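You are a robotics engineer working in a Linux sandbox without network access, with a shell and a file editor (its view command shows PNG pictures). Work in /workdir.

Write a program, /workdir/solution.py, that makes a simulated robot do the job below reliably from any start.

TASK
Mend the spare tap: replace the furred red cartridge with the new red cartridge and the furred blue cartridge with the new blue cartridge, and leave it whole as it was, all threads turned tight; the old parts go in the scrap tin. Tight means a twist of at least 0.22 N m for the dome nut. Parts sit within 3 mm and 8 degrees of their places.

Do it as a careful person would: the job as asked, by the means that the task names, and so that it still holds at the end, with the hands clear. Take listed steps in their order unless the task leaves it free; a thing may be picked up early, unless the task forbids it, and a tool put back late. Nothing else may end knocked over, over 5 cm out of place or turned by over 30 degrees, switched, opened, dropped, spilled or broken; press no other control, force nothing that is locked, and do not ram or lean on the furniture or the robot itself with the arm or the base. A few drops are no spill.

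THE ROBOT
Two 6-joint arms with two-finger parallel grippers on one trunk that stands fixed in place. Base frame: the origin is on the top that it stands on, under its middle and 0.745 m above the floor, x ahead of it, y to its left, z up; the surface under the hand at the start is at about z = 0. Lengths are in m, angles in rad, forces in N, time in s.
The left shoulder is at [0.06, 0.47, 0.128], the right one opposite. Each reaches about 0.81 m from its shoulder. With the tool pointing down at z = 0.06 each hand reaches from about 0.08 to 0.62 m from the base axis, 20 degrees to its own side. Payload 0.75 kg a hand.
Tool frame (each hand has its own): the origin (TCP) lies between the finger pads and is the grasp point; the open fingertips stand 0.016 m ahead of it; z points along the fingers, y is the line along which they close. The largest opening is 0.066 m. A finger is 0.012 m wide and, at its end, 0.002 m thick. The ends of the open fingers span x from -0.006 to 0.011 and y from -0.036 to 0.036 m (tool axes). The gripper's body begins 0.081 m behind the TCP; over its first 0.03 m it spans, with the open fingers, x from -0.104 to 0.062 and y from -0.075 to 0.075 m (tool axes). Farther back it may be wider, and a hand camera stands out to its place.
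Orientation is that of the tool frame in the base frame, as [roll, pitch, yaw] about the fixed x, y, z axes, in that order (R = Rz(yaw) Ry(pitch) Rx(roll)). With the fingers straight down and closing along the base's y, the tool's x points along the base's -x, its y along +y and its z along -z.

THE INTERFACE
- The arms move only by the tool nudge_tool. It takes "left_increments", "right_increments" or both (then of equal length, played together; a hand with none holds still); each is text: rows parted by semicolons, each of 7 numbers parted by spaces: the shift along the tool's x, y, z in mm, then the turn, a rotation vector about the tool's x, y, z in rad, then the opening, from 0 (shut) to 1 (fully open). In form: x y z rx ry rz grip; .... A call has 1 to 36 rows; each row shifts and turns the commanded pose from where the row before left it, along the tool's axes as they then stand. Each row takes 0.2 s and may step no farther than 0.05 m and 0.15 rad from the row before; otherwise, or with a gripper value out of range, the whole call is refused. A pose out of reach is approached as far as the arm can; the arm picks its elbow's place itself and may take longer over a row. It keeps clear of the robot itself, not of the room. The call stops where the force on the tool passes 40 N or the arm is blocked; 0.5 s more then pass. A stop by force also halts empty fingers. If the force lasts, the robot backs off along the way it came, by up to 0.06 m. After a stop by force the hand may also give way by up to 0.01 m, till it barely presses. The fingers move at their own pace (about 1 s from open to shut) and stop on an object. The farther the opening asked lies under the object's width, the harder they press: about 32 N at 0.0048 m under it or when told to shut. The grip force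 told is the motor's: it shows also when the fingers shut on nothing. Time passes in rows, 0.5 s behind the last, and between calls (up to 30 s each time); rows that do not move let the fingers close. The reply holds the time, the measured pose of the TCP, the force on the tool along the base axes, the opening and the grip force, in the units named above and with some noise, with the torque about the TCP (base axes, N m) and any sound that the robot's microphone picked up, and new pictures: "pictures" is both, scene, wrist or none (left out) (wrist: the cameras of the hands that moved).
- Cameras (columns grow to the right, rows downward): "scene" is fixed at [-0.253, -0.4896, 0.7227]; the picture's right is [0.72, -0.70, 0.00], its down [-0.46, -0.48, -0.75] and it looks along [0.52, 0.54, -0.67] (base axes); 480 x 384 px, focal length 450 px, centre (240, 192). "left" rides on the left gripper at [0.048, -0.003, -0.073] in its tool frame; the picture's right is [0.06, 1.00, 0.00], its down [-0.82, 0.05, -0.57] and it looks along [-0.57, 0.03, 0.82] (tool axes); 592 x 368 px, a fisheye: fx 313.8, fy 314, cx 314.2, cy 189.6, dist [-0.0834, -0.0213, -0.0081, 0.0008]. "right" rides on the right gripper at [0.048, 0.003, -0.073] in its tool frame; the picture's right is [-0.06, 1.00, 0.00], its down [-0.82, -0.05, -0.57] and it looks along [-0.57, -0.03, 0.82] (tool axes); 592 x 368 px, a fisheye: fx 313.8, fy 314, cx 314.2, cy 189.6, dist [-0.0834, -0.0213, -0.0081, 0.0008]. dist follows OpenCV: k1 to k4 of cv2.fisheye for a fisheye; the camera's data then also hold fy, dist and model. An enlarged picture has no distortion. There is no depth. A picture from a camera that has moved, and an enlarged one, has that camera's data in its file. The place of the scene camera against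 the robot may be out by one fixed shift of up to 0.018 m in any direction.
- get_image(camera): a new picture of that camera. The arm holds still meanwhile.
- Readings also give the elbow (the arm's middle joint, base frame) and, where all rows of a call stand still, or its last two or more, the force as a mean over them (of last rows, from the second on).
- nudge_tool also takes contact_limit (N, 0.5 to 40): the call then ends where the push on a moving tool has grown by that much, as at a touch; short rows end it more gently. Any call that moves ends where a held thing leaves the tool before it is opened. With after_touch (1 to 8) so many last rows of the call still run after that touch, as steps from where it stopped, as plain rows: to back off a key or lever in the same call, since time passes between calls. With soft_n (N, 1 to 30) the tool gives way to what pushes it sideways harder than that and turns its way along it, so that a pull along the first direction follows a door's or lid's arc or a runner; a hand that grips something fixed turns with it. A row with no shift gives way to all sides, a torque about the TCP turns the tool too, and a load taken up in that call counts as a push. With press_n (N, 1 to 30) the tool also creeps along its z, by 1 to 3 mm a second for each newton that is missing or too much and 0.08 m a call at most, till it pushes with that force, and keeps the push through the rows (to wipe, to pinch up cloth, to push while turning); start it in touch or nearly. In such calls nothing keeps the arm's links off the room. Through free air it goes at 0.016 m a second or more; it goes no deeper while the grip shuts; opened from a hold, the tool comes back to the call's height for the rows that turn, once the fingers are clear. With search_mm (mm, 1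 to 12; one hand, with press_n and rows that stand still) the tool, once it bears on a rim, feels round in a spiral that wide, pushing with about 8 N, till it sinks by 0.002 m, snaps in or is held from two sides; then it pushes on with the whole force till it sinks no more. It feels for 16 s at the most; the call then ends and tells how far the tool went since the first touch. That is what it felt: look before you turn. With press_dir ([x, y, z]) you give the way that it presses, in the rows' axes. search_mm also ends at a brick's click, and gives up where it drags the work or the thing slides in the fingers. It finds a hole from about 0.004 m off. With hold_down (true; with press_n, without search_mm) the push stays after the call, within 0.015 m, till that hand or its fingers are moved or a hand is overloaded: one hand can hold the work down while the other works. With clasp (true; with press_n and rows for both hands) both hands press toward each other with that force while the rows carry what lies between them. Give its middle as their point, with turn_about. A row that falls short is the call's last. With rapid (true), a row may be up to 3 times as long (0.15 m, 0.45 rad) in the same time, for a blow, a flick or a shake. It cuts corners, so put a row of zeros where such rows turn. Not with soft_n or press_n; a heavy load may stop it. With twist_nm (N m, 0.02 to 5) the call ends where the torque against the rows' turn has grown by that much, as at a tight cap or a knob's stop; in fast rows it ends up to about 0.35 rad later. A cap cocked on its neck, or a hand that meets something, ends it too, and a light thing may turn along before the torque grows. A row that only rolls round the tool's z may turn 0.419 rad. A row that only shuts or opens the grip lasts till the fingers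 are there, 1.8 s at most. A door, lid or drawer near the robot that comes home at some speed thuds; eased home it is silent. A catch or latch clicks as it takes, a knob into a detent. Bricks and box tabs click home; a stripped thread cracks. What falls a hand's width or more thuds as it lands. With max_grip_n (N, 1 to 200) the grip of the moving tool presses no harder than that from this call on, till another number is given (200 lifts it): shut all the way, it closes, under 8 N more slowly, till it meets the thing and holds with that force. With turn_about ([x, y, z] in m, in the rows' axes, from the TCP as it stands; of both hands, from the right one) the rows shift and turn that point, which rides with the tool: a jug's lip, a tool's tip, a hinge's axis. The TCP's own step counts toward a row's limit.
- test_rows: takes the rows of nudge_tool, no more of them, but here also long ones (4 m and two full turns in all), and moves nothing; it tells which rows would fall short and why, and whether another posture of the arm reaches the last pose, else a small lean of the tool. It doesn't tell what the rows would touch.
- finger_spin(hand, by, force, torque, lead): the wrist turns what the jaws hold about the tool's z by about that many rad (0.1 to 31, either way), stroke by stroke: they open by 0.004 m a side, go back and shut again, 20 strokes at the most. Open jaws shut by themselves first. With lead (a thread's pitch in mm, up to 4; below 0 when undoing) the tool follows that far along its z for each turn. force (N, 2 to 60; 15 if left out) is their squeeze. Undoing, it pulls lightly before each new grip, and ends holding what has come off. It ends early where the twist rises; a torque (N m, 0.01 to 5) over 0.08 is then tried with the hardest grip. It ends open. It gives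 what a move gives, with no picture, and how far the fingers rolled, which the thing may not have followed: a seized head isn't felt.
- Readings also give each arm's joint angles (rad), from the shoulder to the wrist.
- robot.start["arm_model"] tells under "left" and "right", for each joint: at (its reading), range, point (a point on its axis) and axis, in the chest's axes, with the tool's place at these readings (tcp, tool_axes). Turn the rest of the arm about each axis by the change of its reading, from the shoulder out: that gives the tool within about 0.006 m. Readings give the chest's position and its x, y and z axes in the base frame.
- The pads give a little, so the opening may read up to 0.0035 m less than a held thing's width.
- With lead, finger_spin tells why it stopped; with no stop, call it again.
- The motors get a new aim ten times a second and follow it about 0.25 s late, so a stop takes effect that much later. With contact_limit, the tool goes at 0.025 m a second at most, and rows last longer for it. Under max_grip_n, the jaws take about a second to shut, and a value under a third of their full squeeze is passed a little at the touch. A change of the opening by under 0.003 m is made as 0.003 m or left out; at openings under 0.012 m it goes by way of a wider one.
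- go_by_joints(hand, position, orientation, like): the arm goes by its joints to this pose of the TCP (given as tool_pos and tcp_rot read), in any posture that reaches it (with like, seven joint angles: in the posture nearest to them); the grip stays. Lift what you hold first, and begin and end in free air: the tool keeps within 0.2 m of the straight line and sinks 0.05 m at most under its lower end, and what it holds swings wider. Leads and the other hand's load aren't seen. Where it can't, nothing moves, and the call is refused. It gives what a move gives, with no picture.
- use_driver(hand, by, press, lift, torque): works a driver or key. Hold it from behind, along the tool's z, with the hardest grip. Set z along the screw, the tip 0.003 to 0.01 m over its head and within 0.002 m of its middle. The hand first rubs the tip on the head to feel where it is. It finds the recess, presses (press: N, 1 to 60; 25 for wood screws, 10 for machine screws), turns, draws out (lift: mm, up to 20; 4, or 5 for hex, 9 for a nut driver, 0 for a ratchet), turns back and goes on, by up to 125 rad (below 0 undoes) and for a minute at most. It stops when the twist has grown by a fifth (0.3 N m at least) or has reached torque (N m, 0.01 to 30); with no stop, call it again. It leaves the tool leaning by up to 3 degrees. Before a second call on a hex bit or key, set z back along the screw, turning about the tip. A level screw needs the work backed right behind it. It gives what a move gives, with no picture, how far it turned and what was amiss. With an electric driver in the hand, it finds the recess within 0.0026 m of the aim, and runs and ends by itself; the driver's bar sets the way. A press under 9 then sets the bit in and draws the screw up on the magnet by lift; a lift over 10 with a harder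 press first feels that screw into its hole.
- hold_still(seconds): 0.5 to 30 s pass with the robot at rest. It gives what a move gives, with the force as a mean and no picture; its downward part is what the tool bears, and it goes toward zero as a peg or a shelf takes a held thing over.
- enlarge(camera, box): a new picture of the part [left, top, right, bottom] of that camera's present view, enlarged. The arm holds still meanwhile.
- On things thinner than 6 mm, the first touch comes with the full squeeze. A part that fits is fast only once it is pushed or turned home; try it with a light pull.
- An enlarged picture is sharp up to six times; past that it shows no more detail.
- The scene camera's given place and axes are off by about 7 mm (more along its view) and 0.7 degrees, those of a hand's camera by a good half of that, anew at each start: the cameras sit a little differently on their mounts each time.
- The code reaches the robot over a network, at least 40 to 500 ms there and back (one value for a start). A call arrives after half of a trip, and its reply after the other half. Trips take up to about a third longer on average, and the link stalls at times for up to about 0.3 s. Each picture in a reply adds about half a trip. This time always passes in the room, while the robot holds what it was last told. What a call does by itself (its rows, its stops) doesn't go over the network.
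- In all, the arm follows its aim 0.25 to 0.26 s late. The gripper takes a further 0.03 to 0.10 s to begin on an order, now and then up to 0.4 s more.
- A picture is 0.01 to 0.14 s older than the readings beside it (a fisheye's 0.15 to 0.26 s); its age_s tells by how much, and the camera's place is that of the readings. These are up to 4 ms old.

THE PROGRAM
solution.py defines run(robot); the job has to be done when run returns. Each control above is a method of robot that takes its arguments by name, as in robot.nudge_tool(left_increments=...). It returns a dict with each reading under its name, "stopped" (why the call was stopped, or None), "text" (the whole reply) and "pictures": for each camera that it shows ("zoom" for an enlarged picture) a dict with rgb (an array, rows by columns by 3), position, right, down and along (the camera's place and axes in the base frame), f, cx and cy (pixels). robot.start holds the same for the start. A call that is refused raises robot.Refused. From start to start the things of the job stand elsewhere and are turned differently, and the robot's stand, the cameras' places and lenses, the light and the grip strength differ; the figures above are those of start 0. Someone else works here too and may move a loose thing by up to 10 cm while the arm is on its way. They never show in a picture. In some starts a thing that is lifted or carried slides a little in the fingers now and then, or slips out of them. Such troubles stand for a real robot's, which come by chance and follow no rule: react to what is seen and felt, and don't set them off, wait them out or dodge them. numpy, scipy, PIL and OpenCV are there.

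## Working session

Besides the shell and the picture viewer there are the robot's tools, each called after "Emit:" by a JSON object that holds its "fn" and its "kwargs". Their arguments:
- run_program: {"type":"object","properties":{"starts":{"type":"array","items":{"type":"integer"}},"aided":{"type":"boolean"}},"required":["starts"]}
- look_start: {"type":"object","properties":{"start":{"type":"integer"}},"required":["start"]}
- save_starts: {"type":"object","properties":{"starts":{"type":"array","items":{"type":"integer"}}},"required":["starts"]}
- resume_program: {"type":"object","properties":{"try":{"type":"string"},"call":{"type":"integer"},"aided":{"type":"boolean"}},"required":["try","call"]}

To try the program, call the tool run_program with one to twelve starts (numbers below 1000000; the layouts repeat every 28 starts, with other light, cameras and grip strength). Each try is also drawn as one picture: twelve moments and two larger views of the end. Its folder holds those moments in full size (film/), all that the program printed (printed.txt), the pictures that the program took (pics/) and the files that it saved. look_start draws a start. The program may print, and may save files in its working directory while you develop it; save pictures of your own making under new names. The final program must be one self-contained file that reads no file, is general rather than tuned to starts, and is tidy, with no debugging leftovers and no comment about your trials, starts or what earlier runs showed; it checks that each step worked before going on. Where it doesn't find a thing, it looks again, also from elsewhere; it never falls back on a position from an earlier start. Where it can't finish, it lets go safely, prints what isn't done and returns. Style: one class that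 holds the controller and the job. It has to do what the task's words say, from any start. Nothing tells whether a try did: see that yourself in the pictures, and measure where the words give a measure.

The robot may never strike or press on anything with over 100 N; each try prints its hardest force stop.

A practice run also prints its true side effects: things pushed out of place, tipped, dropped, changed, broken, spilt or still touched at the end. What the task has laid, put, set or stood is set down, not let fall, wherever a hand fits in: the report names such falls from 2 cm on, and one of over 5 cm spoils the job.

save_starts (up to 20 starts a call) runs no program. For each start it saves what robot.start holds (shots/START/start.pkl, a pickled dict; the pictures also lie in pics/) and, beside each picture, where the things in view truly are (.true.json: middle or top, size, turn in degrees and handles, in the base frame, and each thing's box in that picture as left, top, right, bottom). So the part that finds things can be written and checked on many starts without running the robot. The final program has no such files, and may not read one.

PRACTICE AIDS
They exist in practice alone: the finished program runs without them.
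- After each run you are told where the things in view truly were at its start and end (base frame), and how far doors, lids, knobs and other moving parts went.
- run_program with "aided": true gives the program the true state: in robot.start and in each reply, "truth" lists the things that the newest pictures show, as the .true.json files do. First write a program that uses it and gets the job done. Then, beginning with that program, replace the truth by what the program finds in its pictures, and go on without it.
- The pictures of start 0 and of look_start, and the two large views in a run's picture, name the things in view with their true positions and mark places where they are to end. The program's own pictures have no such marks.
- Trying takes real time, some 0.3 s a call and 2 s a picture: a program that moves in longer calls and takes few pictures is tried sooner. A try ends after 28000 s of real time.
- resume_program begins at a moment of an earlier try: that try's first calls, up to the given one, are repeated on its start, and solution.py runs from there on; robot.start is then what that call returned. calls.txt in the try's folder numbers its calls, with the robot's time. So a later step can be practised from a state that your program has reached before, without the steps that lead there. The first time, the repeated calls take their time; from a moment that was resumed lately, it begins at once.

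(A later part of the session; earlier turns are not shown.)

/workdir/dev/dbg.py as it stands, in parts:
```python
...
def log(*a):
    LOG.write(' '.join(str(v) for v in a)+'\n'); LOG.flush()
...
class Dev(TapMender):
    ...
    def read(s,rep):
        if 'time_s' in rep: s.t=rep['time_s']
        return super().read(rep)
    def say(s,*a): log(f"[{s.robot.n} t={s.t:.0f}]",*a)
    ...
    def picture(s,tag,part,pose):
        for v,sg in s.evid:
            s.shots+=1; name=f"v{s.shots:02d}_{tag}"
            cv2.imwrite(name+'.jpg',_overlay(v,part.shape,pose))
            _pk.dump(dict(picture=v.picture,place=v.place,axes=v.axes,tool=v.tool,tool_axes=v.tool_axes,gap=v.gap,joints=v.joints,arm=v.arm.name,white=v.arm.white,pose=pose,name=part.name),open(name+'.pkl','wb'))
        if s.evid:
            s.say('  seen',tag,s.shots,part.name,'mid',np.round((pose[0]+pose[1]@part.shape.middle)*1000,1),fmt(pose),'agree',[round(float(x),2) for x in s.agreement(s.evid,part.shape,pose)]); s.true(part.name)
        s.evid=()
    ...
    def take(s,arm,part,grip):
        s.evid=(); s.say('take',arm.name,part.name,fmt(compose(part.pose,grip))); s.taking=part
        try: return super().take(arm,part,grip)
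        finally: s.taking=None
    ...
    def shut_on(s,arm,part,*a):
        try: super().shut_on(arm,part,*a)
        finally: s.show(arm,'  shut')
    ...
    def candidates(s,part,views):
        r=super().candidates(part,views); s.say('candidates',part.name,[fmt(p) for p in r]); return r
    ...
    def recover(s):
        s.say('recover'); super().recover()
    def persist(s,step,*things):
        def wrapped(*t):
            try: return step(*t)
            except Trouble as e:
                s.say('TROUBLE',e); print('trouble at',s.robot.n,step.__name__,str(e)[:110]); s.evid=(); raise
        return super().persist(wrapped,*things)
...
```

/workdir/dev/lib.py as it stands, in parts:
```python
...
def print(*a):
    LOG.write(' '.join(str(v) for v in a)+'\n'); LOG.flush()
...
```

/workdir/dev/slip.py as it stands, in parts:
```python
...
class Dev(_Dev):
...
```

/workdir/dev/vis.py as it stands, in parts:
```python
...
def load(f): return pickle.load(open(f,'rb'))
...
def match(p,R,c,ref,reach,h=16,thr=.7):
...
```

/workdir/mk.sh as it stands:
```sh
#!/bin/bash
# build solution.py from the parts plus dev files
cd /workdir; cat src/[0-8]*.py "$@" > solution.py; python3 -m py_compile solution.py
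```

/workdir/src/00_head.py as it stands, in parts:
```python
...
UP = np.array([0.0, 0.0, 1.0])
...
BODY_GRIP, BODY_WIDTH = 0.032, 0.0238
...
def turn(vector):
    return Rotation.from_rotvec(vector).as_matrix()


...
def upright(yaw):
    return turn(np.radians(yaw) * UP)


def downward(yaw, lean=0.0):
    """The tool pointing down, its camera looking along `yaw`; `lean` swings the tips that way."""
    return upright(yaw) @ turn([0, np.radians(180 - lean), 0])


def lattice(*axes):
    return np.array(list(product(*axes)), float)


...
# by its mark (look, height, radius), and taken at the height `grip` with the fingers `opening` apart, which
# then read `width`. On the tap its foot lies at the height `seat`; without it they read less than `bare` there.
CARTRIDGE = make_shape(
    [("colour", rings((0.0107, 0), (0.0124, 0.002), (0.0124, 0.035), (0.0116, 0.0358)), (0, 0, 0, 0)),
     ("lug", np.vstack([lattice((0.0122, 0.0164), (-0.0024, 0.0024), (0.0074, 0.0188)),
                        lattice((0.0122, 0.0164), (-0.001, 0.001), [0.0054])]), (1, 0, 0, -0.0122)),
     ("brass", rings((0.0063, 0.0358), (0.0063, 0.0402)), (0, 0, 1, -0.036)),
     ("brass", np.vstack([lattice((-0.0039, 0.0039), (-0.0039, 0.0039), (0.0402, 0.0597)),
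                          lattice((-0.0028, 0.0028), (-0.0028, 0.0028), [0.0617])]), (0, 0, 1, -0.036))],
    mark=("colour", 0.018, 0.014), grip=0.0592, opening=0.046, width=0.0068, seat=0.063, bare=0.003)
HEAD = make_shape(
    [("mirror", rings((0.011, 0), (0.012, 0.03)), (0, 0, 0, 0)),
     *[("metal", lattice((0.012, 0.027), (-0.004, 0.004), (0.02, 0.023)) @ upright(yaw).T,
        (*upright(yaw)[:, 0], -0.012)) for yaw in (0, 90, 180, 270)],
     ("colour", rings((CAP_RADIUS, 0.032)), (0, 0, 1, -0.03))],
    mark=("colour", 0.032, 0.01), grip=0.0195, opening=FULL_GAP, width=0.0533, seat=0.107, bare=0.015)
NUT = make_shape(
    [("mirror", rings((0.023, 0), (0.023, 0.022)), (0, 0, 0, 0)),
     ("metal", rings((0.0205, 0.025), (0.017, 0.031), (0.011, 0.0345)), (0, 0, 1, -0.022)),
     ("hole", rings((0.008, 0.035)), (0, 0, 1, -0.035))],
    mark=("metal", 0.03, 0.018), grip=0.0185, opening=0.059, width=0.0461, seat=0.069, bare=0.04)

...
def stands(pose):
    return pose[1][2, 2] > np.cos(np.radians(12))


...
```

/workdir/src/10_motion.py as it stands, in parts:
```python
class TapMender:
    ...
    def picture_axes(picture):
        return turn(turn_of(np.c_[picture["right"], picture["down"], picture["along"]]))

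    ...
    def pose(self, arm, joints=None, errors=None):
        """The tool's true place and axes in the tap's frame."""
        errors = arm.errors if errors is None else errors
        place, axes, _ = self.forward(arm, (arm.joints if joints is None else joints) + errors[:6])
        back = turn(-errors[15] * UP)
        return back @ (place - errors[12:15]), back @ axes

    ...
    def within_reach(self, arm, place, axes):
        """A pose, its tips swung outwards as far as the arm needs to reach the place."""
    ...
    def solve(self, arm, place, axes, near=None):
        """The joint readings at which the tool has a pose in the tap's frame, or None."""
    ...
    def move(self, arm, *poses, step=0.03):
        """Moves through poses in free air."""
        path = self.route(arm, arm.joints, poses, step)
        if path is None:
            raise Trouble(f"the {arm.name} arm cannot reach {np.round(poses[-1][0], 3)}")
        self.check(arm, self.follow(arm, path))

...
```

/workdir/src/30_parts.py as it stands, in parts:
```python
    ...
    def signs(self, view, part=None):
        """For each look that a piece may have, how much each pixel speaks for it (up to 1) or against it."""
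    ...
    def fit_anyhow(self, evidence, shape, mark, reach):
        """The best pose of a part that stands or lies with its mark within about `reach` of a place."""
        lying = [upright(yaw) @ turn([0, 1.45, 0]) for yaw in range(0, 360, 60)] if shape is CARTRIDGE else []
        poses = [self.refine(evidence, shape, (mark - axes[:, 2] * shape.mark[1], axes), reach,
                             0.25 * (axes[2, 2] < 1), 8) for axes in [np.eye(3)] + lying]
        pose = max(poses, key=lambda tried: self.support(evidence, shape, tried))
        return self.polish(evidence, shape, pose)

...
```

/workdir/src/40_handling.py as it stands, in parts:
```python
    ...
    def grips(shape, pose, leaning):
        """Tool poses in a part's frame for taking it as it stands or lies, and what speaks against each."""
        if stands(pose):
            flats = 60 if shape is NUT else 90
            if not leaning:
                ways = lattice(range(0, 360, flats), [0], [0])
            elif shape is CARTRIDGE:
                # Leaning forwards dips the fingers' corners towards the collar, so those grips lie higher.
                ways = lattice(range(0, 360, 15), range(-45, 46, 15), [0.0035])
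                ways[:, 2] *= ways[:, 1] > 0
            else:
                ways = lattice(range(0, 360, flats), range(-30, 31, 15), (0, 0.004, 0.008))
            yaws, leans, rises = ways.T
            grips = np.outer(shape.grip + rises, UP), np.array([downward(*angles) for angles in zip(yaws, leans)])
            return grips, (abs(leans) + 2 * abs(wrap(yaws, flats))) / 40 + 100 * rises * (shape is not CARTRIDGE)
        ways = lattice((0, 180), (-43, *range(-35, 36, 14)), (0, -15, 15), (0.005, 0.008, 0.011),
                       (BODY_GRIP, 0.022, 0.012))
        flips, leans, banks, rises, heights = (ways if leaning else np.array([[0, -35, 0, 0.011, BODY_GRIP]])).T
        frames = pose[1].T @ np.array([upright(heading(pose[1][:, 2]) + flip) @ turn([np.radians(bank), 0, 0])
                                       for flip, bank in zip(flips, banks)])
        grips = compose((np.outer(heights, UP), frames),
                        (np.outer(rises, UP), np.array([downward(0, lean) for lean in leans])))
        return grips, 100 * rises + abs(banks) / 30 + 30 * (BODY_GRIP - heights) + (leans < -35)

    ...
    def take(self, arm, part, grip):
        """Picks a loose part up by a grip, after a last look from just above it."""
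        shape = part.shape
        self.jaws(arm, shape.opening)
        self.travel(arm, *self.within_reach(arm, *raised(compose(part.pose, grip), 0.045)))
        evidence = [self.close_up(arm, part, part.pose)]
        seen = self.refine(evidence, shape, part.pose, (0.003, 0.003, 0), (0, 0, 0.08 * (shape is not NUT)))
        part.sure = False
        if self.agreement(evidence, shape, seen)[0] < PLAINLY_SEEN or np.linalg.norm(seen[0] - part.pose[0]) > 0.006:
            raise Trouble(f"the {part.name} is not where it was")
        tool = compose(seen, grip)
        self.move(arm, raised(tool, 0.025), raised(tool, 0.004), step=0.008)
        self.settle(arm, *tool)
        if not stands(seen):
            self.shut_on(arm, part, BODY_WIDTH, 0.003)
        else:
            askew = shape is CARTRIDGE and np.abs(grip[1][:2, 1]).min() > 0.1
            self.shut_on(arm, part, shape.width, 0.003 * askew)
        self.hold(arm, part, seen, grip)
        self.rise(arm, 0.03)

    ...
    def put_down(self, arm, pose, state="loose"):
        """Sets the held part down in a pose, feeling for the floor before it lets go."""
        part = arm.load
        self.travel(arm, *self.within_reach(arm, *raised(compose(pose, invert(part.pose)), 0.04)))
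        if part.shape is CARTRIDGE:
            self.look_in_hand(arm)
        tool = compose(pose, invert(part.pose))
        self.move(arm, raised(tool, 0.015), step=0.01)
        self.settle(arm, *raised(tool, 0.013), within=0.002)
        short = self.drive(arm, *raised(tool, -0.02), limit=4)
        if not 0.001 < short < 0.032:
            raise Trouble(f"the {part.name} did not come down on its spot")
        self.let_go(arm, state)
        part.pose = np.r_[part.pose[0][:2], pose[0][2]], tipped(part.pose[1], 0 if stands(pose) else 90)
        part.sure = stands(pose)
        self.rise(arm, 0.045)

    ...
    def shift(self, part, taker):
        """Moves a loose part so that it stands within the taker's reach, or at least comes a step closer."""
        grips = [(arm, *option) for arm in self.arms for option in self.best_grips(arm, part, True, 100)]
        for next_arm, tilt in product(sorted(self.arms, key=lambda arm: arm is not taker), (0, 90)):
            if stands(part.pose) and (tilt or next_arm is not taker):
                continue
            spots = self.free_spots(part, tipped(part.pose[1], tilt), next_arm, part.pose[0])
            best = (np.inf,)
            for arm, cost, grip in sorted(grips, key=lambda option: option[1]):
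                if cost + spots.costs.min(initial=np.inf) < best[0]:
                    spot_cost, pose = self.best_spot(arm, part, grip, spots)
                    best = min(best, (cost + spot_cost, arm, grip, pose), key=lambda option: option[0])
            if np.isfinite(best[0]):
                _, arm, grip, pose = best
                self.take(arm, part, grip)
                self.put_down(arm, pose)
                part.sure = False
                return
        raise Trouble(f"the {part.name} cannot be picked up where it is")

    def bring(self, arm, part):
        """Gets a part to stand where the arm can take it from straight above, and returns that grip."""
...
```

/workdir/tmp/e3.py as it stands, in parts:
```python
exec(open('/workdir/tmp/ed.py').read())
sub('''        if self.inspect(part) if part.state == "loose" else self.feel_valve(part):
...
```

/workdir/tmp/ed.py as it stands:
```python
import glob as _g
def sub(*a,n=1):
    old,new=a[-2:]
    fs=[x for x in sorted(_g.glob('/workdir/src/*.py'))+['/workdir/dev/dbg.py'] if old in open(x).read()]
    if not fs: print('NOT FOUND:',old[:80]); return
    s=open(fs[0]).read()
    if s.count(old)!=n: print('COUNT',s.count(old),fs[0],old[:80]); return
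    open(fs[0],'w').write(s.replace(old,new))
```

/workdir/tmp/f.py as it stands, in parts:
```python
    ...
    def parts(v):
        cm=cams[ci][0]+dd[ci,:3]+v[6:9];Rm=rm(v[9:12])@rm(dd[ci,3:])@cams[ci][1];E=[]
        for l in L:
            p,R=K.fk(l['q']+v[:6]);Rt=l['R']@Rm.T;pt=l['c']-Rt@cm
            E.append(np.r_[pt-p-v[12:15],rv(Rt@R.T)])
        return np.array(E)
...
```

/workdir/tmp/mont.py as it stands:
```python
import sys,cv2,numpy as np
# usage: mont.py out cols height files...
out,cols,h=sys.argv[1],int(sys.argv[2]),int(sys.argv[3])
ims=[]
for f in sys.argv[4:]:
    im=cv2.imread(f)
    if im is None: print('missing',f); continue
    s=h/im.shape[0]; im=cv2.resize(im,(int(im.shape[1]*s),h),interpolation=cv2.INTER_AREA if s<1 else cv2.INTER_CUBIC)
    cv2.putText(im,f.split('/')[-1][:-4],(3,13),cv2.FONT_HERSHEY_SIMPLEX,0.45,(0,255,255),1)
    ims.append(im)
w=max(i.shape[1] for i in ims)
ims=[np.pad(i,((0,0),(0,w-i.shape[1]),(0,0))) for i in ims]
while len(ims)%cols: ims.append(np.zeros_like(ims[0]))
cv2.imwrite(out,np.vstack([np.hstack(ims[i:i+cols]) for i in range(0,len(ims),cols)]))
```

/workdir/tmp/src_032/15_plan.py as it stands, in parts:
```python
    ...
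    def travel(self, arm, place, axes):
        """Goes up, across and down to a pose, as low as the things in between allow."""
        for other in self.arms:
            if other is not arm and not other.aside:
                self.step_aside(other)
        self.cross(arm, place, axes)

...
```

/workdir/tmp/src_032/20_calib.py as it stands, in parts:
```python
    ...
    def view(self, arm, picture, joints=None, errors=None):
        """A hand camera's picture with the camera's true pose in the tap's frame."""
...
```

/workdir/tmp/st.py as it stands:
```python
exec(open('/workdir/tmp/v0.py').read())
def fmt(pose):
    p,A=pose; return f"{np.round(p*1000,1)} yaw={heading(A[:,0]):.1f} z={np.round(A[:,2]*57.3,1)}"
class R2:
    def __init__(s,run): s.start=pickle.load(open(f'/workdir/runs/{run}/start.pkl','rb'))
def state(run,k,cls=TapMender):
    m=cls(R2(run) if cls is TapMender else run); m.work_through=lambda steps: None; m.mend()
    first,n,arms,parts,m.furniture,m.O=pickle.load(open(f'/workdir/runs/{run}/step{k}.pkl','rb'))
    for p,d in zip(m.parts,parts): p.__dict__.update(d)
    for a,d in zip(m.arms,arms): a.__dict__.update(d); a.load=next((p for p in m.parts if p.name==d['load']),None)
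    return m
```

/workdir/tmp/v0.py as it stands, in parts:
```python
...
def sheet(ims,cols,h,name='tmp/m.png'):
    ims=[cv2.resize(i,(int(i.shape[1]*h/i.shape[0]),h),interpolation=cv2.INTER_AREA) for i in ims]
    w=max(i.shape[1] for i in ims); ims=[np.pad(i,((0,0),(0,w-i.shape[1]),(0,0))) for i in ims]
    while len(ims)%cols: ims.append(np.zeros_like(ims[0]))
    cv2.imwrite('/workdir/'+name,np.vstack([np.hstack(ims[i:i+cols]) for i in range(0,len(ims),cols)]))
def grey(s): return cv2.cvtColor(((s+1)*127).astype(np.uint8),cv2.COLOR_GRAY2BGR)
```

Emit:
{"fn": "run_program", "kwargs": {"starts": [110,102,107,103], "aided": true}}

```text
start 110: the program ran to its end; ended at 1797 s after 941 calls; force stops 0; side effects: dm hot old was dropped, not set down; picture: runs/036_start110/film.png
truly, at the start (base frame, m): new red cartridge middle [0.273, -0.236, 0.04], turned -157.0 degrees; new blue cartridge middle [0.459, 0.039, 0.04], turned 13.0 degrees; dome nut middle [0.36, 0.04, 0.086], turned -90.0 degrees; hot tap head middle [0.36, 0.04, 0.123], turned -90.0 degrees; dome nut middle [0.36, -0.14, 0.086], turned -90.0 degrees; cold tap head middle [0.36, -0.14, 0.123], turned -90.0 degrees; scrap top [0.36, 0.178, 0.013], turned -90.0 degrees; spare tap middle [0.319, -0.05, 0.079], turned -90.0 degrees; green work board middle [0.33, -0.05, 0.005], turned -90.0 degrees; scrap tin middle [0.36, 0.178, 0.021], turned -90.0 degrees; spare tap leaflet middle [0.644, -0.149, 0.133], turned -92.0 degrees
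truly, at the end (base frame, m): new blue cartridge middle [0.459, 0.039, 0.04], turned 13.0 degrees; dome nut middle [0.36, 0.04, 0.086], turned -17.0 degrees; hot tap head middle [0.26, 0.17, 0.027], turned 24.0 degrees; dome nut middle [0.36, -0.14, 0.086], turned -90.0 degrees; cold tap head middle [0.36, -0.14, 0.123], turned -90.0 degrees; furred red cartridge middle [0.385, 0.196, 0.024], turned -178.0 degrees; scrap top [0.361, 0.178, 0.013], turned -90.0 degrees; scrap tin middle [0.361, 0.178, 0.021], turned -90.0 degrees; spare tap middle [0.318, -0.05, 0.079], turned -90.0 degrees; green work board middle [0.33, -0.05, 0.005], turned -90.0 degrees; spare tap leaflet middle [0.644, -0.149, 0.133], turned -92.0 degrees
slip 249 furred red cartridge [ -1. 153. 227.]
trouble at 249 8 scrapping the furred red cartridge the left arm stopped: the held thing left the tool
slip 336 new red cartridge [-146.  117.  101.]
trouble at 336 9 fitting the new red cartridge the left arm stopped: the held thing left the tool
slip 569 hot tap head [ -2.  92. 174.]
trouble at 569 11 fitting the hot tap head the left arm stopped: the held thing left the tool
trouble at 659 11 fitting the hot tap head the hot tap head was not found
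trouble at 750 11 fitting the hot tap head the hot tap head was not found
trouble at 841 11 fitting the hot tap head the hot tap head was not found
trouble at 932 11 fitting the hot tap head the hot tap head was not found
Stopped because the hot tap head was not found. Not done: fitting the hot tap head, fetching the new blue cartridge, taking off the cold tap head, taking off the cold dome nut, taking out the furred blue cartridge, fitting the new blue cartridge, fitting the cold dome nut, fitting the cold tap head, scrapping the furred blue cartridge.

start 102: the program ran to its end; ended at 1898 s after 929 calls; force stops 0; side effects: none; picture: runs/036_start102/film.png
truly, at the start (base frame, m): new red cartridge middle [0.238, -0.239, 0.04], turned 108.0 degrees; new blue cartridge middle [0.397, -0.197, 0.04], turned -36.0 degrees; dome nut middle [0.31, 0.09, 0.086], turned -90.0 degrees; hot tap head middle [0.31, 0.09, 0.123], turned -90.0 degrees; dome nut middle [0.31, -0.09, 0.086], turned -90.0 degrees; cold tap head middle [0.31, -0.09, 0.123], turned -90.0 degrees; scrap top [0.31, 0.228, 0.013], turned -90.0 degrees; spare tap middle [0.269, 0.0, 0.079], turned -90.0 degrees; scrap tin middle [0.31, 0.228, 0.021], turned -90.0 degrees; green work board middle [0.28, 0.0, 0.005], turned -90.0 degrees; spare tap leaflet middle [0.575, -0.037, 0.133], turned -88.0 degrees
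truly, at the end (base frame, m): new red cartridge middle [0.309, 0.089, 0.094], turned -91.0 degrees; dome nut middle [0.311, 0.089, 0.086], turned -29.0 degrees; hot tap head middle [0.164, 0.245, 0.028], turned -91.0 degrees; dome nut middle [0.31, -0.091, 0.086], turned -90.0 degrees; cold tap head middle [0.31, -0.091, 0.123], turned -90.0 degrees; furred red cartridge middle [0.311, 0.24, 0.044], turned 0.0 degrees; scrap top [0.311, 0.227, 0.013], turned -90.0 degrees; scrap tin middle [0.311, 0.227, 0.021], turned -90.0 degrees; spare tap middle [0.269, -0.001, 0.079], turned -90.0 degrees; green work board middle [0.28, -0.001, 0.005], turned -90.0 degrees; spare tap leaflet middle [0.575, -0.037, 0.133], turned -88.0 degrees
slip 333 hot dome nut [ 83. 340. 106.]
trouble at 333 10 fitting the hot dome nut the left arm stopped: the held thing left the tool
slip 518 hot tap head [-146.  229.  113.]
trouble at 518 11 fitting the hot tap head the left arm stopped: the held thing left the tool
trouble at 619 11 fitting the hot tap head the hot tap head was not found
trouble at 720 11 fitting the hot tap head the hot tap head was not found
trouble at 821 11 fitting the hot tap head the hot tap head was not found
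trouble at 922 11 fitting the hot tap head the hot tap head was not found
Stopped because the hot tap head was not found. Not done: fitting the hot tap head, fetching the new blue cartridge, taking off the cold tap head, taking off the cold dome nut, taking out the furred blue cartridge, fitting the new blue cartridge, fitting the cold dome nut, fitting the cold tap head, scrapping the furred blue cartridge.

start 107: the program ran to its end; ended at 1048 s after 554 calls; force stops 0; side effects: none; picture: runs/036_start107/film.png
truly, at the start (base frame, m): new red cartridge middle [0.233, -0.246, 0.04], turned 20.0 degrees; new blue cartridge middle [0.469, -0.157, 0.02], turned 91.0 degrees; dome nut middle [0.31, 0.09, 0.086], turned -90.0 degrees; hot tap head middle [0.31, 0.09, 0.123], turned -90.0 degrees; dome nut middle [0.31, -0.09, 0.086], turned -90.0 degrees; cold tap head middle [0.31, -0.09, 0.123], turned -90.0 degrees; scrap top [0.31, 0.228, 0.013], turned -90.0 degrees; spare tap middle [0.269, 0.0, 0.079], turned -90.0 degrees; scrap tin middle [0.31, 0.228, 0.021], turned -90.0 degrees; green work board middle [0.28, 0.0, 0.005], turned -90.0 degrees; spare tap leaflet middle [0.581, -0.017, 0.133], turned -89.0 degrees
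truly, at the end (base frame, m): new red cartridge middle [0.168, -0.086, 0.04], turned 140.0 degrees; new blue cartridge middle [0.469, -0.157, 0.02], turned 91.0 degrees; dome nut middle [0.31, 0.09, 0.086], turned -90.0 degrees; hot tap head middle [0.165, 0.23, 0.027], turned -121.0 degrees; dome nut middle [0.31, -0.09, 0.086], turned -90.0 degrees; cold tap head middle [0.31, -0.09, 0.123], turned -90.0 degrees; furred red cartridge middle [0.308, 0.09, 0.094], turned -90.0 degrees; scrap top [0.31, 0.228, 0.013], turned -90.0 degrees; scrap tin middle [0.31, 0.228, 0.021], turned -90.0 degrees; spare tap middle [0.269, 0.0, 0.079], turned -90.0 degrees; green work board middle [0.28, 0.0, 0.005], turned -90.0 degrees
slip 139 hot tap head [-143.  228.  159.]
trouble at 139 5 taking off the hot tap head the left arm stopped: the held thing left the tool
trouble at 247 5 taking off the hot tap head the hot tap head was not found
trouble at 349 5 taking off the hot tap head the hot tap head was not found
trouble at 443 5 taking off the hot tap head the hot tap head was not found
trouble at 545 5 taking off the hot tap head the hot tap head was not found
Stopped because the hot tap head was not found. Not done: taking off the hot tap head, taking off the hot dome nut, taking out the furred red cartridge, scrapping the furred red cartridge, fitting the new red cartridge, fitting the hot dome nut, fitting the hot tap head, fetching the new blue cartridge, taking off the cold tap head, taking off the cold dome nut, taking out the furred blue cartridge, fitting the new blue cartridge, fitting the cold dome nut, fitting the cold tap head, scrapping the furred blue cartridge.

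start 103: the program ran to its end; ended at 819 s after 383 calls; force stops 0; side effects: dm hot old was dropped, not set down; picture: runs/036_start103/film.png
truly, at the start (base frame, m): new red cartridge middle [0.285, -0.229, 0.04], turned -49.0 degrees; new blue cartridge middle [0.51, -0.134, 0.014], turned -87.0 degrees; dome nut middle [0.36, 0.04, 0.086], turned -90.0 degrees; hot tap head middle [0.36, 0.04, 0.123], turned -90.0 degrees; dome nut middle [0.36, -0.14, 0.086], turned -90.0 degrees; cold tap head middle [0.36, -0.14, 0.123], turned -90.0 degrees; scrap top [0.36, 0.178, 0.013], turned -90.0 degrees; spare tap middle [0.319, -0.05, 0.079], turned -90.0 degrees; green work board middle [0.33, -0.05, 0.005], turned -90.0 degrees; scrap tin middle [0.36, 0.178, 0.021], turned -90.0 degrees; spare tap leaflet middle [0.634, -0.003, 0.133], turned -89.0 degrees
truly, at the end (base frame, m): new red cartridge middle [0.22, 0.063, 0.04], turned 34.0 degrees; new blue cartridge middle [0.51, -0.134, 0.014], turned -87.0 degrees; dome nut middle [0.442, 0.296, 0.018], turned 120.0 degrees; hot tap head middle [0.221, 0.216, 0.025], turned -90.0 degrees; dome nut middle [0.36, -0.14, 0.086], turned -90.0 degrees; cold tap head middle [0.36, -0.14, 0.123], turned -90.0 degrees; furred red cartridge middle [0.526, 0.059, 0.014], turned -178.0 degrees; scrap top [0.36, 0.178, 0.013], turned -90.0 degrees; scrap tin middle [0.36, 0.178, 0.021], turned -90.0 degrees; spare tap middle [0.318, -0.05, 0.079], turned -90.0 degrees; green work board middle [0.33, -0.05, 0.005], turned -90.0 degrees
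slip 198 hot dome nut [ -1.  91. 109.]
trouble at 199 6 taking off the hot dome nut the hot dome nut does not come off
slip 292 furred red cartridge [ -9. 253. 238.]
trouble at 292 8 scrapping the furred red cartridge the left arm stopped: the held thing left the tool
trouble at 364 8 scrapping the furred red cartridge the furred red cartridge cannot be picked up where it is
trouble at 368 8 scrapping the furred red cartridge the furred red cartridge cannot be picked up where it is
trouble at 372 8 scrapping the furred red cartridge the furred red cartridge cannot be picked up where it is
trouble at 376 8 scrapping the furred red cartridge the furred red cartridge cannot be picked up where it is
Stopped because the furred red cartridge cannot be picked up where it is. Not done: scrapping the furred red cartridge, fitting the new red cartridge, fitting the hot dome nut, fitting the hot tap head, fetching the new blue cartridge, taking off the cold tap head, taking off the cold dome nut, taking out the furred blue cartridge, fitting the new blue cartridge, fitting the cold dome nut, fitting the cold tap head, scrapping the furred blue cartridge.
```

```bash
cd /workdir && ls -d runs/0{24,25,26,27,28,29,30,31,32}_* | wc -l; grep -c "held thing left" runs/0[0-3]*/log.txt | grep -v ":0"; grep "AUDIT" runs/0[23]*/log.txt | cut -c1-170 | head -30; ls runs/036_start107/pics | tail -12; grep -A3 "SLIP" runs/036*/log.txt | grep " T " | cut -c1-150
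```

```text
56
runs/032_start102/log.txt:5
runs/036_start102/log.txt:2
runs/036_start103/log.txt:1
runs/036_start107/log.txt:1
runs/036_start110/log.txt:3
runs/027_start4/log.txt:[249 t=498]   AUDIT carried furred red cartridge [ 3.7 -0.9 -0.9] tilt 0 0 gap 0.0066
runs/027_start4/log.txt:[573 t=1108]   AUDIT carried cold tap head [ 0.8 -3.5 -0.1] tilt 4 0 gap 0.0534
runs/027_start4/log.txt:[686 t=1349]   AUDIT carried furred blue cartridge [-3.1  1.2 -1.4] tilt 1 0 gap 0.0066
runs/027_start4/log.txt:[714 t=1405]   AUDIT carried furred blue cartridge [ 1.7 -3.1 -3.7] tilt 2 2 gap 0.0066
runs/027_start4/log.txt:[719 t=1412]   AUDIT carried furred blue cartridge [ 4.9 -0.2 -3.5] tilt 1 0 gap 0.0066
runs/027_start4/log.txt:[724 t=1418]   AUDIT carried furred blue cartridge [ 4.3  0.9 -3.6] tilt 0 0 gap 0.0066
runs/028_start34/log.txt:[130 t=252]   AUDIT carried hot tap head [ 0.7 -3.3 -1.1] tilt 1 0 gap 0.0531
runs/028_start34/log.txt:[351 t=638]   AUDIT carried hot dome nut [ 2.8  3.9 -0.6] tilt 1 1 gap 0.0461
runs/028_start34/log.txt:[471 t=855]   AUDIT carried hot tap head [ 2.4  1.8 -1.9] tilt 1 1 gap 0.0528
runs/028_start34/log.txt:[531 t=947]   AUDIT carried new blue cartridge [ 3.7  1.9 -0.5] tilt 1 1 gap 0.0067
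runs/028_start34/log.txt:[583 t=1035]   AUDIT carried cold tap head [-2.7  1.5 -0.1] tilt 4 1 gap 0.0534
runs/028_start37/log.txt:[235 t=484]   AUDIT carried hot dome nut [ 2.3  1.  -2.6] tilt 1 1 gap 0.0461
runs/028_start43/log.txt:[149 t=297]   AUDIT carried hot tap head [ 1.6 -2.8 -1.5] tilt 1 1 gap 0.0531
runs/029_start28/log.txt:[343 t=611]   AUDIT carried hot dome nut [ 3.5 -0.6 -0.3] tilt 1 1 gap 0.0468
runs/029_start28/log.txt:[522 t=923]   AUDIT carried new blue cartridge [2.  0.3 2.8] tilt 102 91 gap 0.0238
runs/029_start34/log.txt:[92 t=187]   AUDIT carried new red cartridge [-1.2  1.5  3.5] tilt 1 1 gap 0.007
runs/029_start34/log.txt:[219 t=432]   AUDIT carried hot dome nut [ 0.8  1.2 -3.6] tilt 1 1 gap 0.0461
runs/029_start34/log.txt:[755 t=1344]   AUDIT carried furred blue cartridge [-4.2 -1.6 -1.5] tilt 1 0 gap 0.007
runs/029_start34/log.txt:[760 t=1348]   AUDIT carried furred blue cartridge [-3.5 -2.7 -1.2] tilt 1 0 gap 0.007
runs/029_start43/log.txt:[151 t=299]   AUDIT carried hot tap head [ 1.8 -2.9 -3.7] tilt 4 1 gap 0.0527
runs/029_start43/log.txt:[283 t=568]   AUDIT carried furred red cartridge [ 2.2 -0.5  2.8] tilt 1 0 gap 0.0069
runs/029_start43/log.txt:[359 t=704]   AUDIT carried hot dome nut [ 3.8 -0.8 -0.7] tilt 0 0 gap 0.046
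581_right.json
581_right.png
584_right.json
584_right.png
587_right.json
587_right.png
590_right.json
590_right.png
594_zoom.json
594_zoom.png
598_zoom.json
598_zoom.png
runs/036_start102/log.txt-        T dome nut [ 93. 325.  18.] yaw 43.0 tilt 0
runs/036_start102/log.txt-        T dome nut [ -0. -90.  86.] yaw -180.0 tilt 0
runs/036_start102/log.txt-        T hot tap head [-146.  245.   28.] yaw 179.0 tilt 46
runs/036_start103/log.txt-        T dome nut [-1. 90. 91.] yaw -59.0 tilt 0
runs/036_start103/log.txt-        T dome nut [  0. -90.  86.] yaw -180.0 tilt 0
runs/036_start107/log.txt-        T hot tap head [-145.  230.   27.] yaw 149.0 tilt 60
runs/036_start110/log.txt-        T furred red cartridge [ 25. 246.  24.] yaw 92.0 tilt 90
runs/036_start110/log.txt-        T new red cartridge [-142.  114.   40.] yaw -10.0 tilt 0
runs/036_start110/log.txt-        T hot tap head [-100.  220.   27.] yaw -66.0 tilt 60
```

```bash
cd /workdir && for r in 107 102 110; do grep "seen insp.*head\|candidates hot tap" runs/036_start$r/log.txt | head -5 | cut -c1-210; done; python3 tmp/mont.py tmp/m.png 3 400 $(for r in 107 102 110; do n=$(grep "seen insp.*head" runs/036_start$r/log.txt | head -1 | sed 's/.*seen insp \([0-9]*\).*/\1/'); printf "runs/036_start$r/v%02d_insp.jpg runs/036_start$r/v%02d_insp.jpg " $((n-1)) $n; done)
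```

```text
[178 t=330] candidates hot tap head ['[-136.3  -75.5   15. ] yaw=-30.2 z=[ 0.   0.  57.3]']
[185 t=342]   seen insp 8 hot tap head mid [-141.5  -90.6   25. ] [-141.5  -90.6    9. ] yaw=5.5 z=[ 0.   0.  57.3] agree [-0.45, -0.42]
[212 t=392] candidates hot tap head []
[239 t=445] candidates hot tap head ['[-141.3  -69.8   12.8] yaw=46.6 z=[ 0.   0.  57.3]']
[247 t=466]   seen insp 10 hot tap head mid [-143.2  -87.9   25. ] [-143.2  -87.9    9. ] yaw=0.1 z=[ 0.   0.  57.3] agree [-0.51, -0.4]
[557 t=1120] candidates hot tap head ['[-147.3  255.     7.1] yaw=-0.4 z=[ 0.   0.  57.3]']
[565 t=1145]   seen insp 16 hot tap head mid [-144.8  256.7   25. ] [-144.8  256.7    9. ] yaw=-4.1 z=[ 0.   0.  57.3] agree [0.17, 0.07]
[592 t=1198] candidates hot tap head []
[619 t=1254] candidates hot tap head []
[658 t=1328] candidates hot tap head ['[-147.7  255.6    4.5] yaw=-0.7 z=[ 0.   0.  57.3]']
[608 t=1174] candidates hot tap head []
[635 t=1227] candidates hot tap head []
[659 t=1275] candidates hot tap head []
[699 t=1344] candidates hot tap head []
[726 t=1397] candidates hot tap head []
missing runs/036_start110/v-1_insp.jpg
missing runs/036_start110/v00_insp.jpg[ WARN:0@0.038] global loadsave.cpp:275 findDecoder imread_('runs/036_start110/v-1_insp.jpg'): can't open/read file: check file path/integrity
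[ WARN:0@0.038] global loadsave.cpp:275 findDecoder imread_('runs/036_start110/v00_insp.jpg'): can't open/read file: check file path/integrity
```

View /workdir/tmp/m.png

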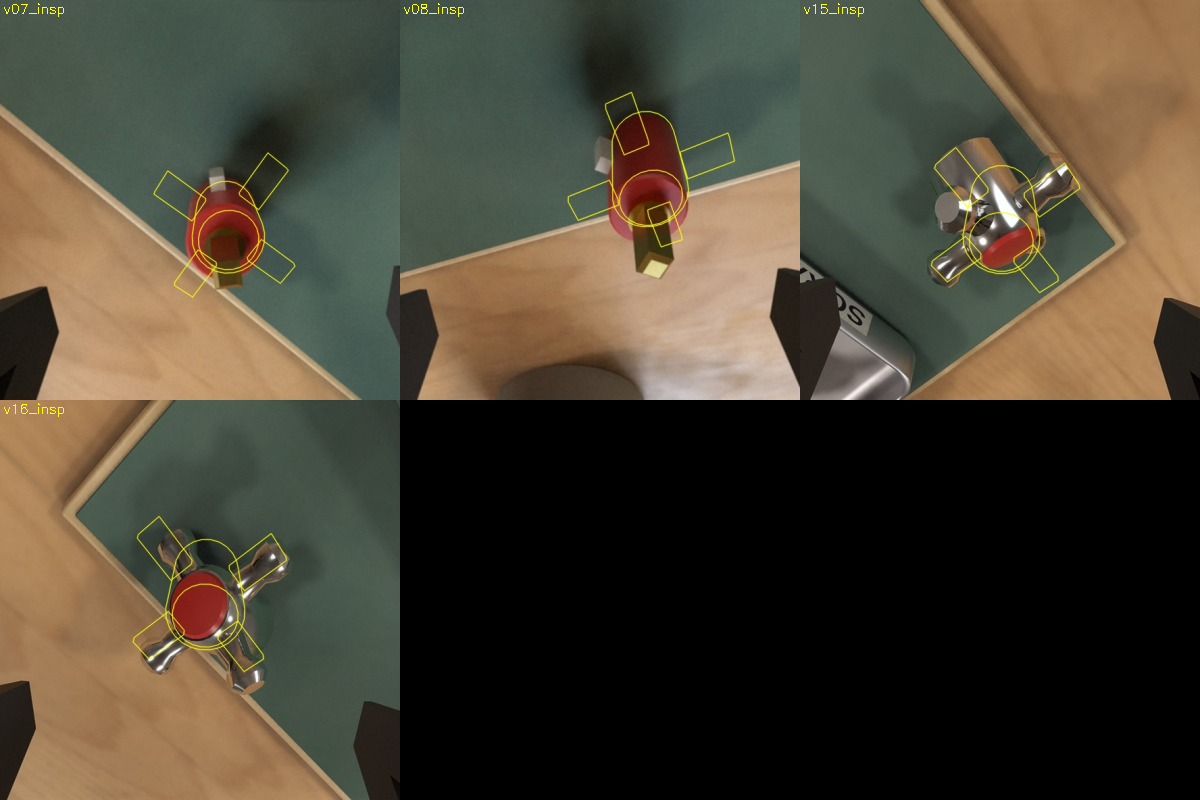

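```bash
cd /workdir && cat tmp/off.py; cat runs/036_start107/pics/581_right.json | head -c 700; echo; cat > tmp/e4.py <<'EOF'
exec(open('/workdir/tmp/ed.py').read())
sub('''# then read `width`. On the tap its foot lies at the height `seat`; without it they read less than `bare` there.
''','''# then read `width`. On the tap its foot lies at the height `seat`; without it they read less than `bare` there.
# When it has fallen over, it is tilted by about `fallen` degrees.
''')
sub("seat=0.063, bare=0.003)","seat=0.063, bare=0.003, fallen=90)")
sub("seat=0.107, bare=0.015)","seat=0.107, bare=0.015, fallen=60)")
sub("seat=0.069, bare=0.04)","seat=0.069, bare=0.04, fallen=90)")
sub('''        lying = [upright(yaw) @ turn([0, 1.45, 0]) for yaw in range(0, 360, 60)] if shape is CARTRIDGE else []
''','''        fallen = turn([0, np.radians(shape.fallen - 7), 0]) @ upright(45 * (shape is HEAD))
        lying = [upright(yaw) @ fallen for yaw in range(0, 360, 60) if shape is not NUT]
''')
sub('''        ways = lattice((0, 180), (-43,''','''        if shape is not CARTRIDGE:
            # The fingers' ends go between the head's arms, or onto the ends of two level ones.
            ways = lattice(range(0, 360, 45), range(-30, 31, 15))
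            axes = np.array([downward(*angles) for angles in ways])
            costs = abs(abs(ways[:, 1]) - 15) / 30 + 5 * abs(axes[:, :, 1] @ pose[1][2])
            return (0.0215 * UP - axes @ [0.004, 0, 0.006], axes), costs
        ways = lattice((0, 180), (-43,''')
sub('''            self.shut_on(arm, part, BODY_WIDTH, 0.003)
''','''            self.shut_on(arm, part, BODY_WIDTH, 0.003 if shape is CARTRIDGE else 0.03)
''')
sub("0 if stands(pose) else 90)","0 if stands(pose) else part.shape.fallen)")
sub("key=lambda arm: arm is not taker), (0, 90)):","key=lambda arm: arm is not taker), (0, part.shape.fallen)):")
EOF
python3 tmp/e4.py; ./mk.sh dev/dbg.py; grep -n "get_image" runs/036_start107/calls.txt | awk -F'[: ]' '{printf "%s ",$2}' | head -c 600; echo; ls runs/036_start107/pics | grep png | tr '\n' ' ' | head -c 1200
```

```text
import pickle,sys,glob,numpy as np,cv2,json
src=''.join(open(f).read() for f in sorted(glob.glob('/workdir/src/[0-8]*.py')))
exec(src)
np.set_printoptions(precision=2,suppress=True,linewidth=200)
class Rb:
    def __init__(s,n): s.start=pickle.load(open(f'/workdir/shots/{n}/start.pkl','rb'))
{"position": [0.1774, -0.2448, 0.2789], "right": [0.824, 0.5648, 0.0452], "down": [0.4493, -0.6999, 0.5552], "along": [0.3452, -0.4372, -0.8305], "f": 313.8, "cx": 314.2, "cy": 189.6, "fy": 314.0, "dist": [-0.0834, -0.0213, -0.0081, 0.0008], "model": "fisheye", "age_s": 0.191}
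11 14 17 20 23 31 34 45 48 51 54 57 65 68 111 139 147 155 158 161 164 169 172 175 178 189 192 195 198 203 206 209 212 216 219 222 225 230 233 236 239 256 264 267 270 273 278 281 284 287 299 302 305 308 313 316 319 322 326 329 332 335 340 343 346 349 358 366 369 372 375 380 383 386 389 393 396 399 402 407 410 413 416 420 423 426 429 434 437 440 443 452 460 463 466 469 474 477 480 483 487 490 493 496 501 504 507 510 514 517 520 523 528 531 534 537 
000_left.png 000_right.png 000_scene.png 006_zoom.png 010_zoom.png 014_left.png 018_left.png 021_left.png 025_left.png 029_left.png 039_left.png 043_left.png 050_zoom.png 053_zoom.png 057_right.png 061_right.png 064_right.png 068_right.png 072_right.png 082_right.png 086_right.png 091_zoom.png 096_zoom.png 101_zoom.png 111_zoom.png 127_zoom.png 131_zoom.png 137_left.png 168_left.png 176_left.png 185_left.png 189_left.png 192_left.png 195_left.png 201_right.png 204_right.png 207_right.png 211_right.png 215_zoom.png 218_zoom.png 223_right.png 226_right.png 229_right.png 232_right.png 238_left.png 241_left.png 244_left.png 247_left.png 252_left.png 255_left.png 258_left.png 262_left.png 267_right.png 270_right.png 274_right.png 277_right.png 281_zoom.png 286_zoom.png 295_left.png 304_left.png 307_left.png 310_left.png 313_left.png 319_right.png 322_right.png 325_right.png 328_right.png 332_zoom.png 337_zoom.png 341_right.png 344_right.png 347_right.png 350_right.png 356_left.png 359_left.png 362_left.png 365_left.png 370_left.png 373_left.png 376_left.png 379_left.png 384_right.png 387_right.png 391_right.png 394_right.png 403_left.png 412_left.png 415_left.png 418_left.png 421_left.p
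```

```bash
cd /workdir && cat > tmp/sv.py <<'EOF'
exec(open('/workdir/tmp/st.py').read())
import re,os,time
def surveys(m,run,name):
    calls=[int(l.split()[0]) for l in open(f'/workdir/runs/{run}/calls.txt') if 'get_image' in l]
    pics=sorted([f for f in glob.glob(f'/workdir/runs/{run}/pics/*.png') if 'zoom' not in f and '/000_' not in f],key=lambda f:int(os.path.basename(f).split('_')[0]))
    for l in open(f'/workdir/runs/{run}/log.txt'):
        x=re.match(r'\[(\d+) .*candidates '+name,l)
        if not x or int(x[1])<80: continue
        vs=[]
        for c,f in [(c,f) for c,f in zip(calls,pics) if int(x[1])-27<c<=int(x[1])][-8:]:
            a=m.left if 'left' in f else m.right; p=json.load(open(f[:-3]+'json')); p['rgb']=cv2.imread(f)[:,:,::-1].copy()
            R=m.picture_axes(p)@a.camera_axes.T; P=np.array(p['position'])-R@a.camera_place
            e=a.errors; a.errors=np.zeros(16); q=m.solve(a,P,R); a.errors=e
            if q is not None: vs.append(m.view(a,p,q))
        yield vs
EOF
cat > tmp/s1.py <<'EOF'
exec(open('/workdir/tmp/sv.py').read())
ims=[]
for run,k,true in (('036_start107',5,[-.145,.23,.027]),('036_start102',11,[-.146,.245,.028]),('036_start110',11,[-.1,.22,.027])):
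    m=state(run,k); part=m.parts[0]; part.state='lost'; true=np.array(true)
    for vs in islice(surveys(m,run,'hot tap'),3):
        t=time.time(); c=m.candidates(part,vs); print(run,len(vs),[(np.round((p[0]+p[1]@HEAD.middle-true)*1000),round(np.degrees(np.arccos(p[1][2,2])))) for p in c],round(time.time()-t))
        vis=[v for v in vs if (np.abs(v.pixels(true)-[296,184])<[270,170]).all()]
        for v in sorted(vis,key=lambda v:np.linalg.norm(v.place-true))[:2]:
            u=v.pixels(true); sg=m.signs(v,part)
            ims+=[cv2.resize(cv2.getRectSubPix(np.ascontiguousarray(i),(110,110),tuple(map(float,u))),(200,200)) for i in (v.picture['rgb'][:,:,::-1],np.dstack([grey(sg['metal'])[...,0],grey(sg['metal'])[...,0],grey(sg['colour'])[...,0]]))]
sheet(ims,8,170)
EOF
python3 tmp/s1.py
```

```text
036_start107 8 [(array([-4.,  0., -6.]), 58)] 8
036_start107 8 [] 10
036_start107 8 [(array([-2.,  1., -2.]), 54), (array([  -0., -299.,   17.]), 75)] 5
036_start102 8 [(array([-1.,  7., -3.]), 33)] 7
036_start102 8 [(array([-4.,  4., -3.]), 42)] 7
036_start102 8 [(array([ 0.,  4., -1.]), 41)] 6
036_start110 8 [(array([-3.,  1., -4.]), 55)] 7
036_start110 8 [] 7
036_start110 8 [(array([-3., -1., -4.]), 54)] 4
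```

View /workdir/tmp/m.png

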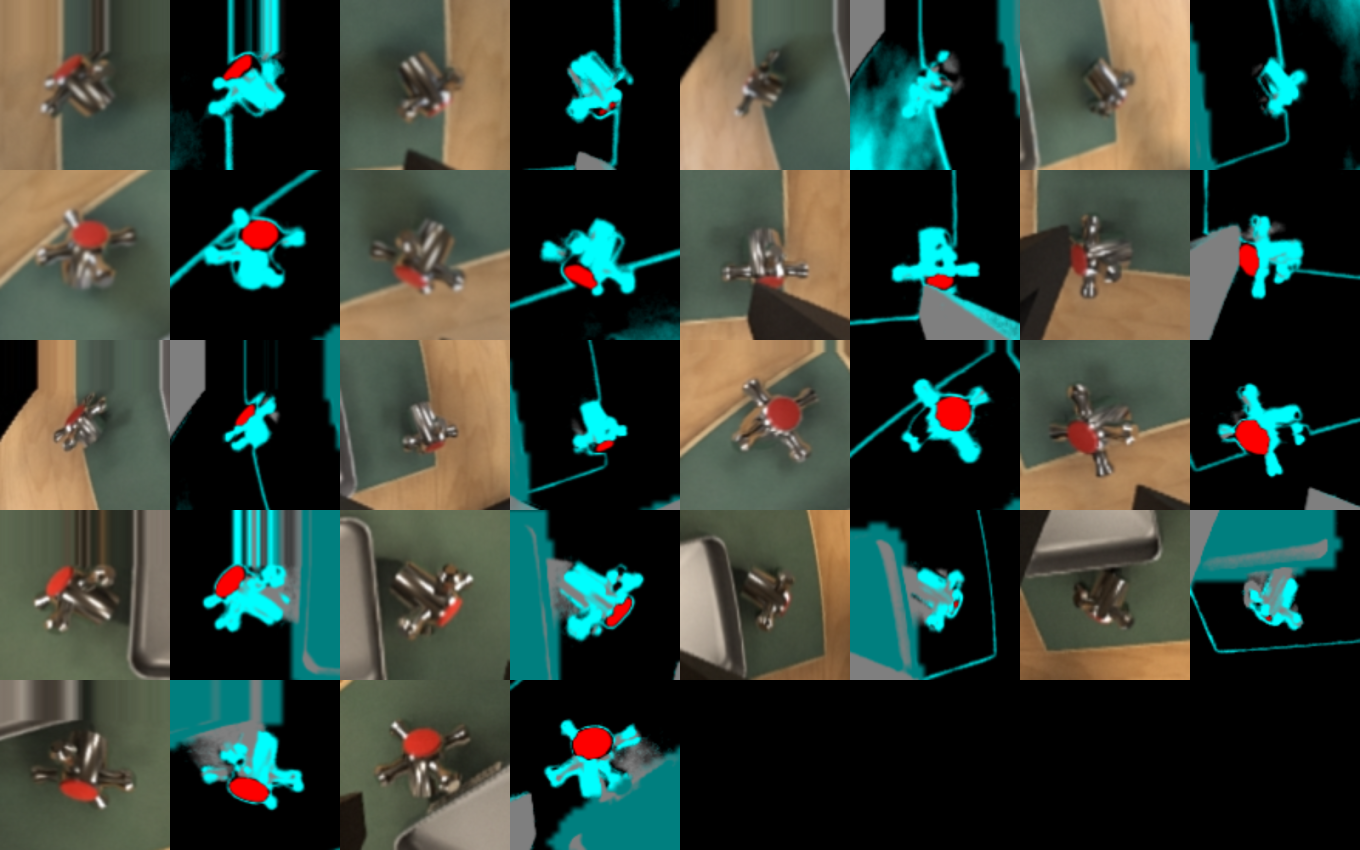

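```bash
cd /workdir && cat > dev/x2.py <<'EOF'

P_SLIP=0; LAST=7; PLAN=[0,0,1,0,1,0,1,1,0,1]
def withdraw(m):
    rng=np.random.default_rng(int(m.robot.start['pictures']['scene']['rgb'][::7,::7].sum())); a=m.left; dead=set()
    for k in PLAN:
        if k in dead: continue
        part=m.parts[k]; m.say('===== drop',part.name)
        def drop(a,part):
            m.take(a,part,m.bring(a,part))
        def again(a,part):
            if not m.attempt: m.recover()
            m.bring(a,part)
        try:
            m.persist(drop,a,part)
            goal=np.array([rng.uniform(-.12,.06),rng.uniform(.07,.17),rng.uniform(.15,.19)]) if rng.random()<.6 else np.array([rng.uniform(-.14,-.09),rng.uniform(.1,.3),rng.uniform(.08,.15)])
            m.travel(a,*m.within_reach(a,goal,downward(rng.uniform(-90,0))))
            m.left_m=.005; m.slipper=part; m.slip_arm=a
            try: m.move(a,m.within_reach(a,goal+upright(rng.uniform(0,360))[:,0]*.03,m.pose(a)[1]))
            except Trouble: pass
            n=m.robot.n; m.persist(again,a,part); print('  recovered in',m.robot.n-n)
        except Trouble as e: print('  GAVE UP',e); dead.add(k); m.recover()
Dev.withdraw=withdraw
ATTEMPTS=3
EOF
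./mk.sh dev/dbg.py dev/slip.py dev/x2.py; python3 -c "import solution"
```

```text
(no output)
```

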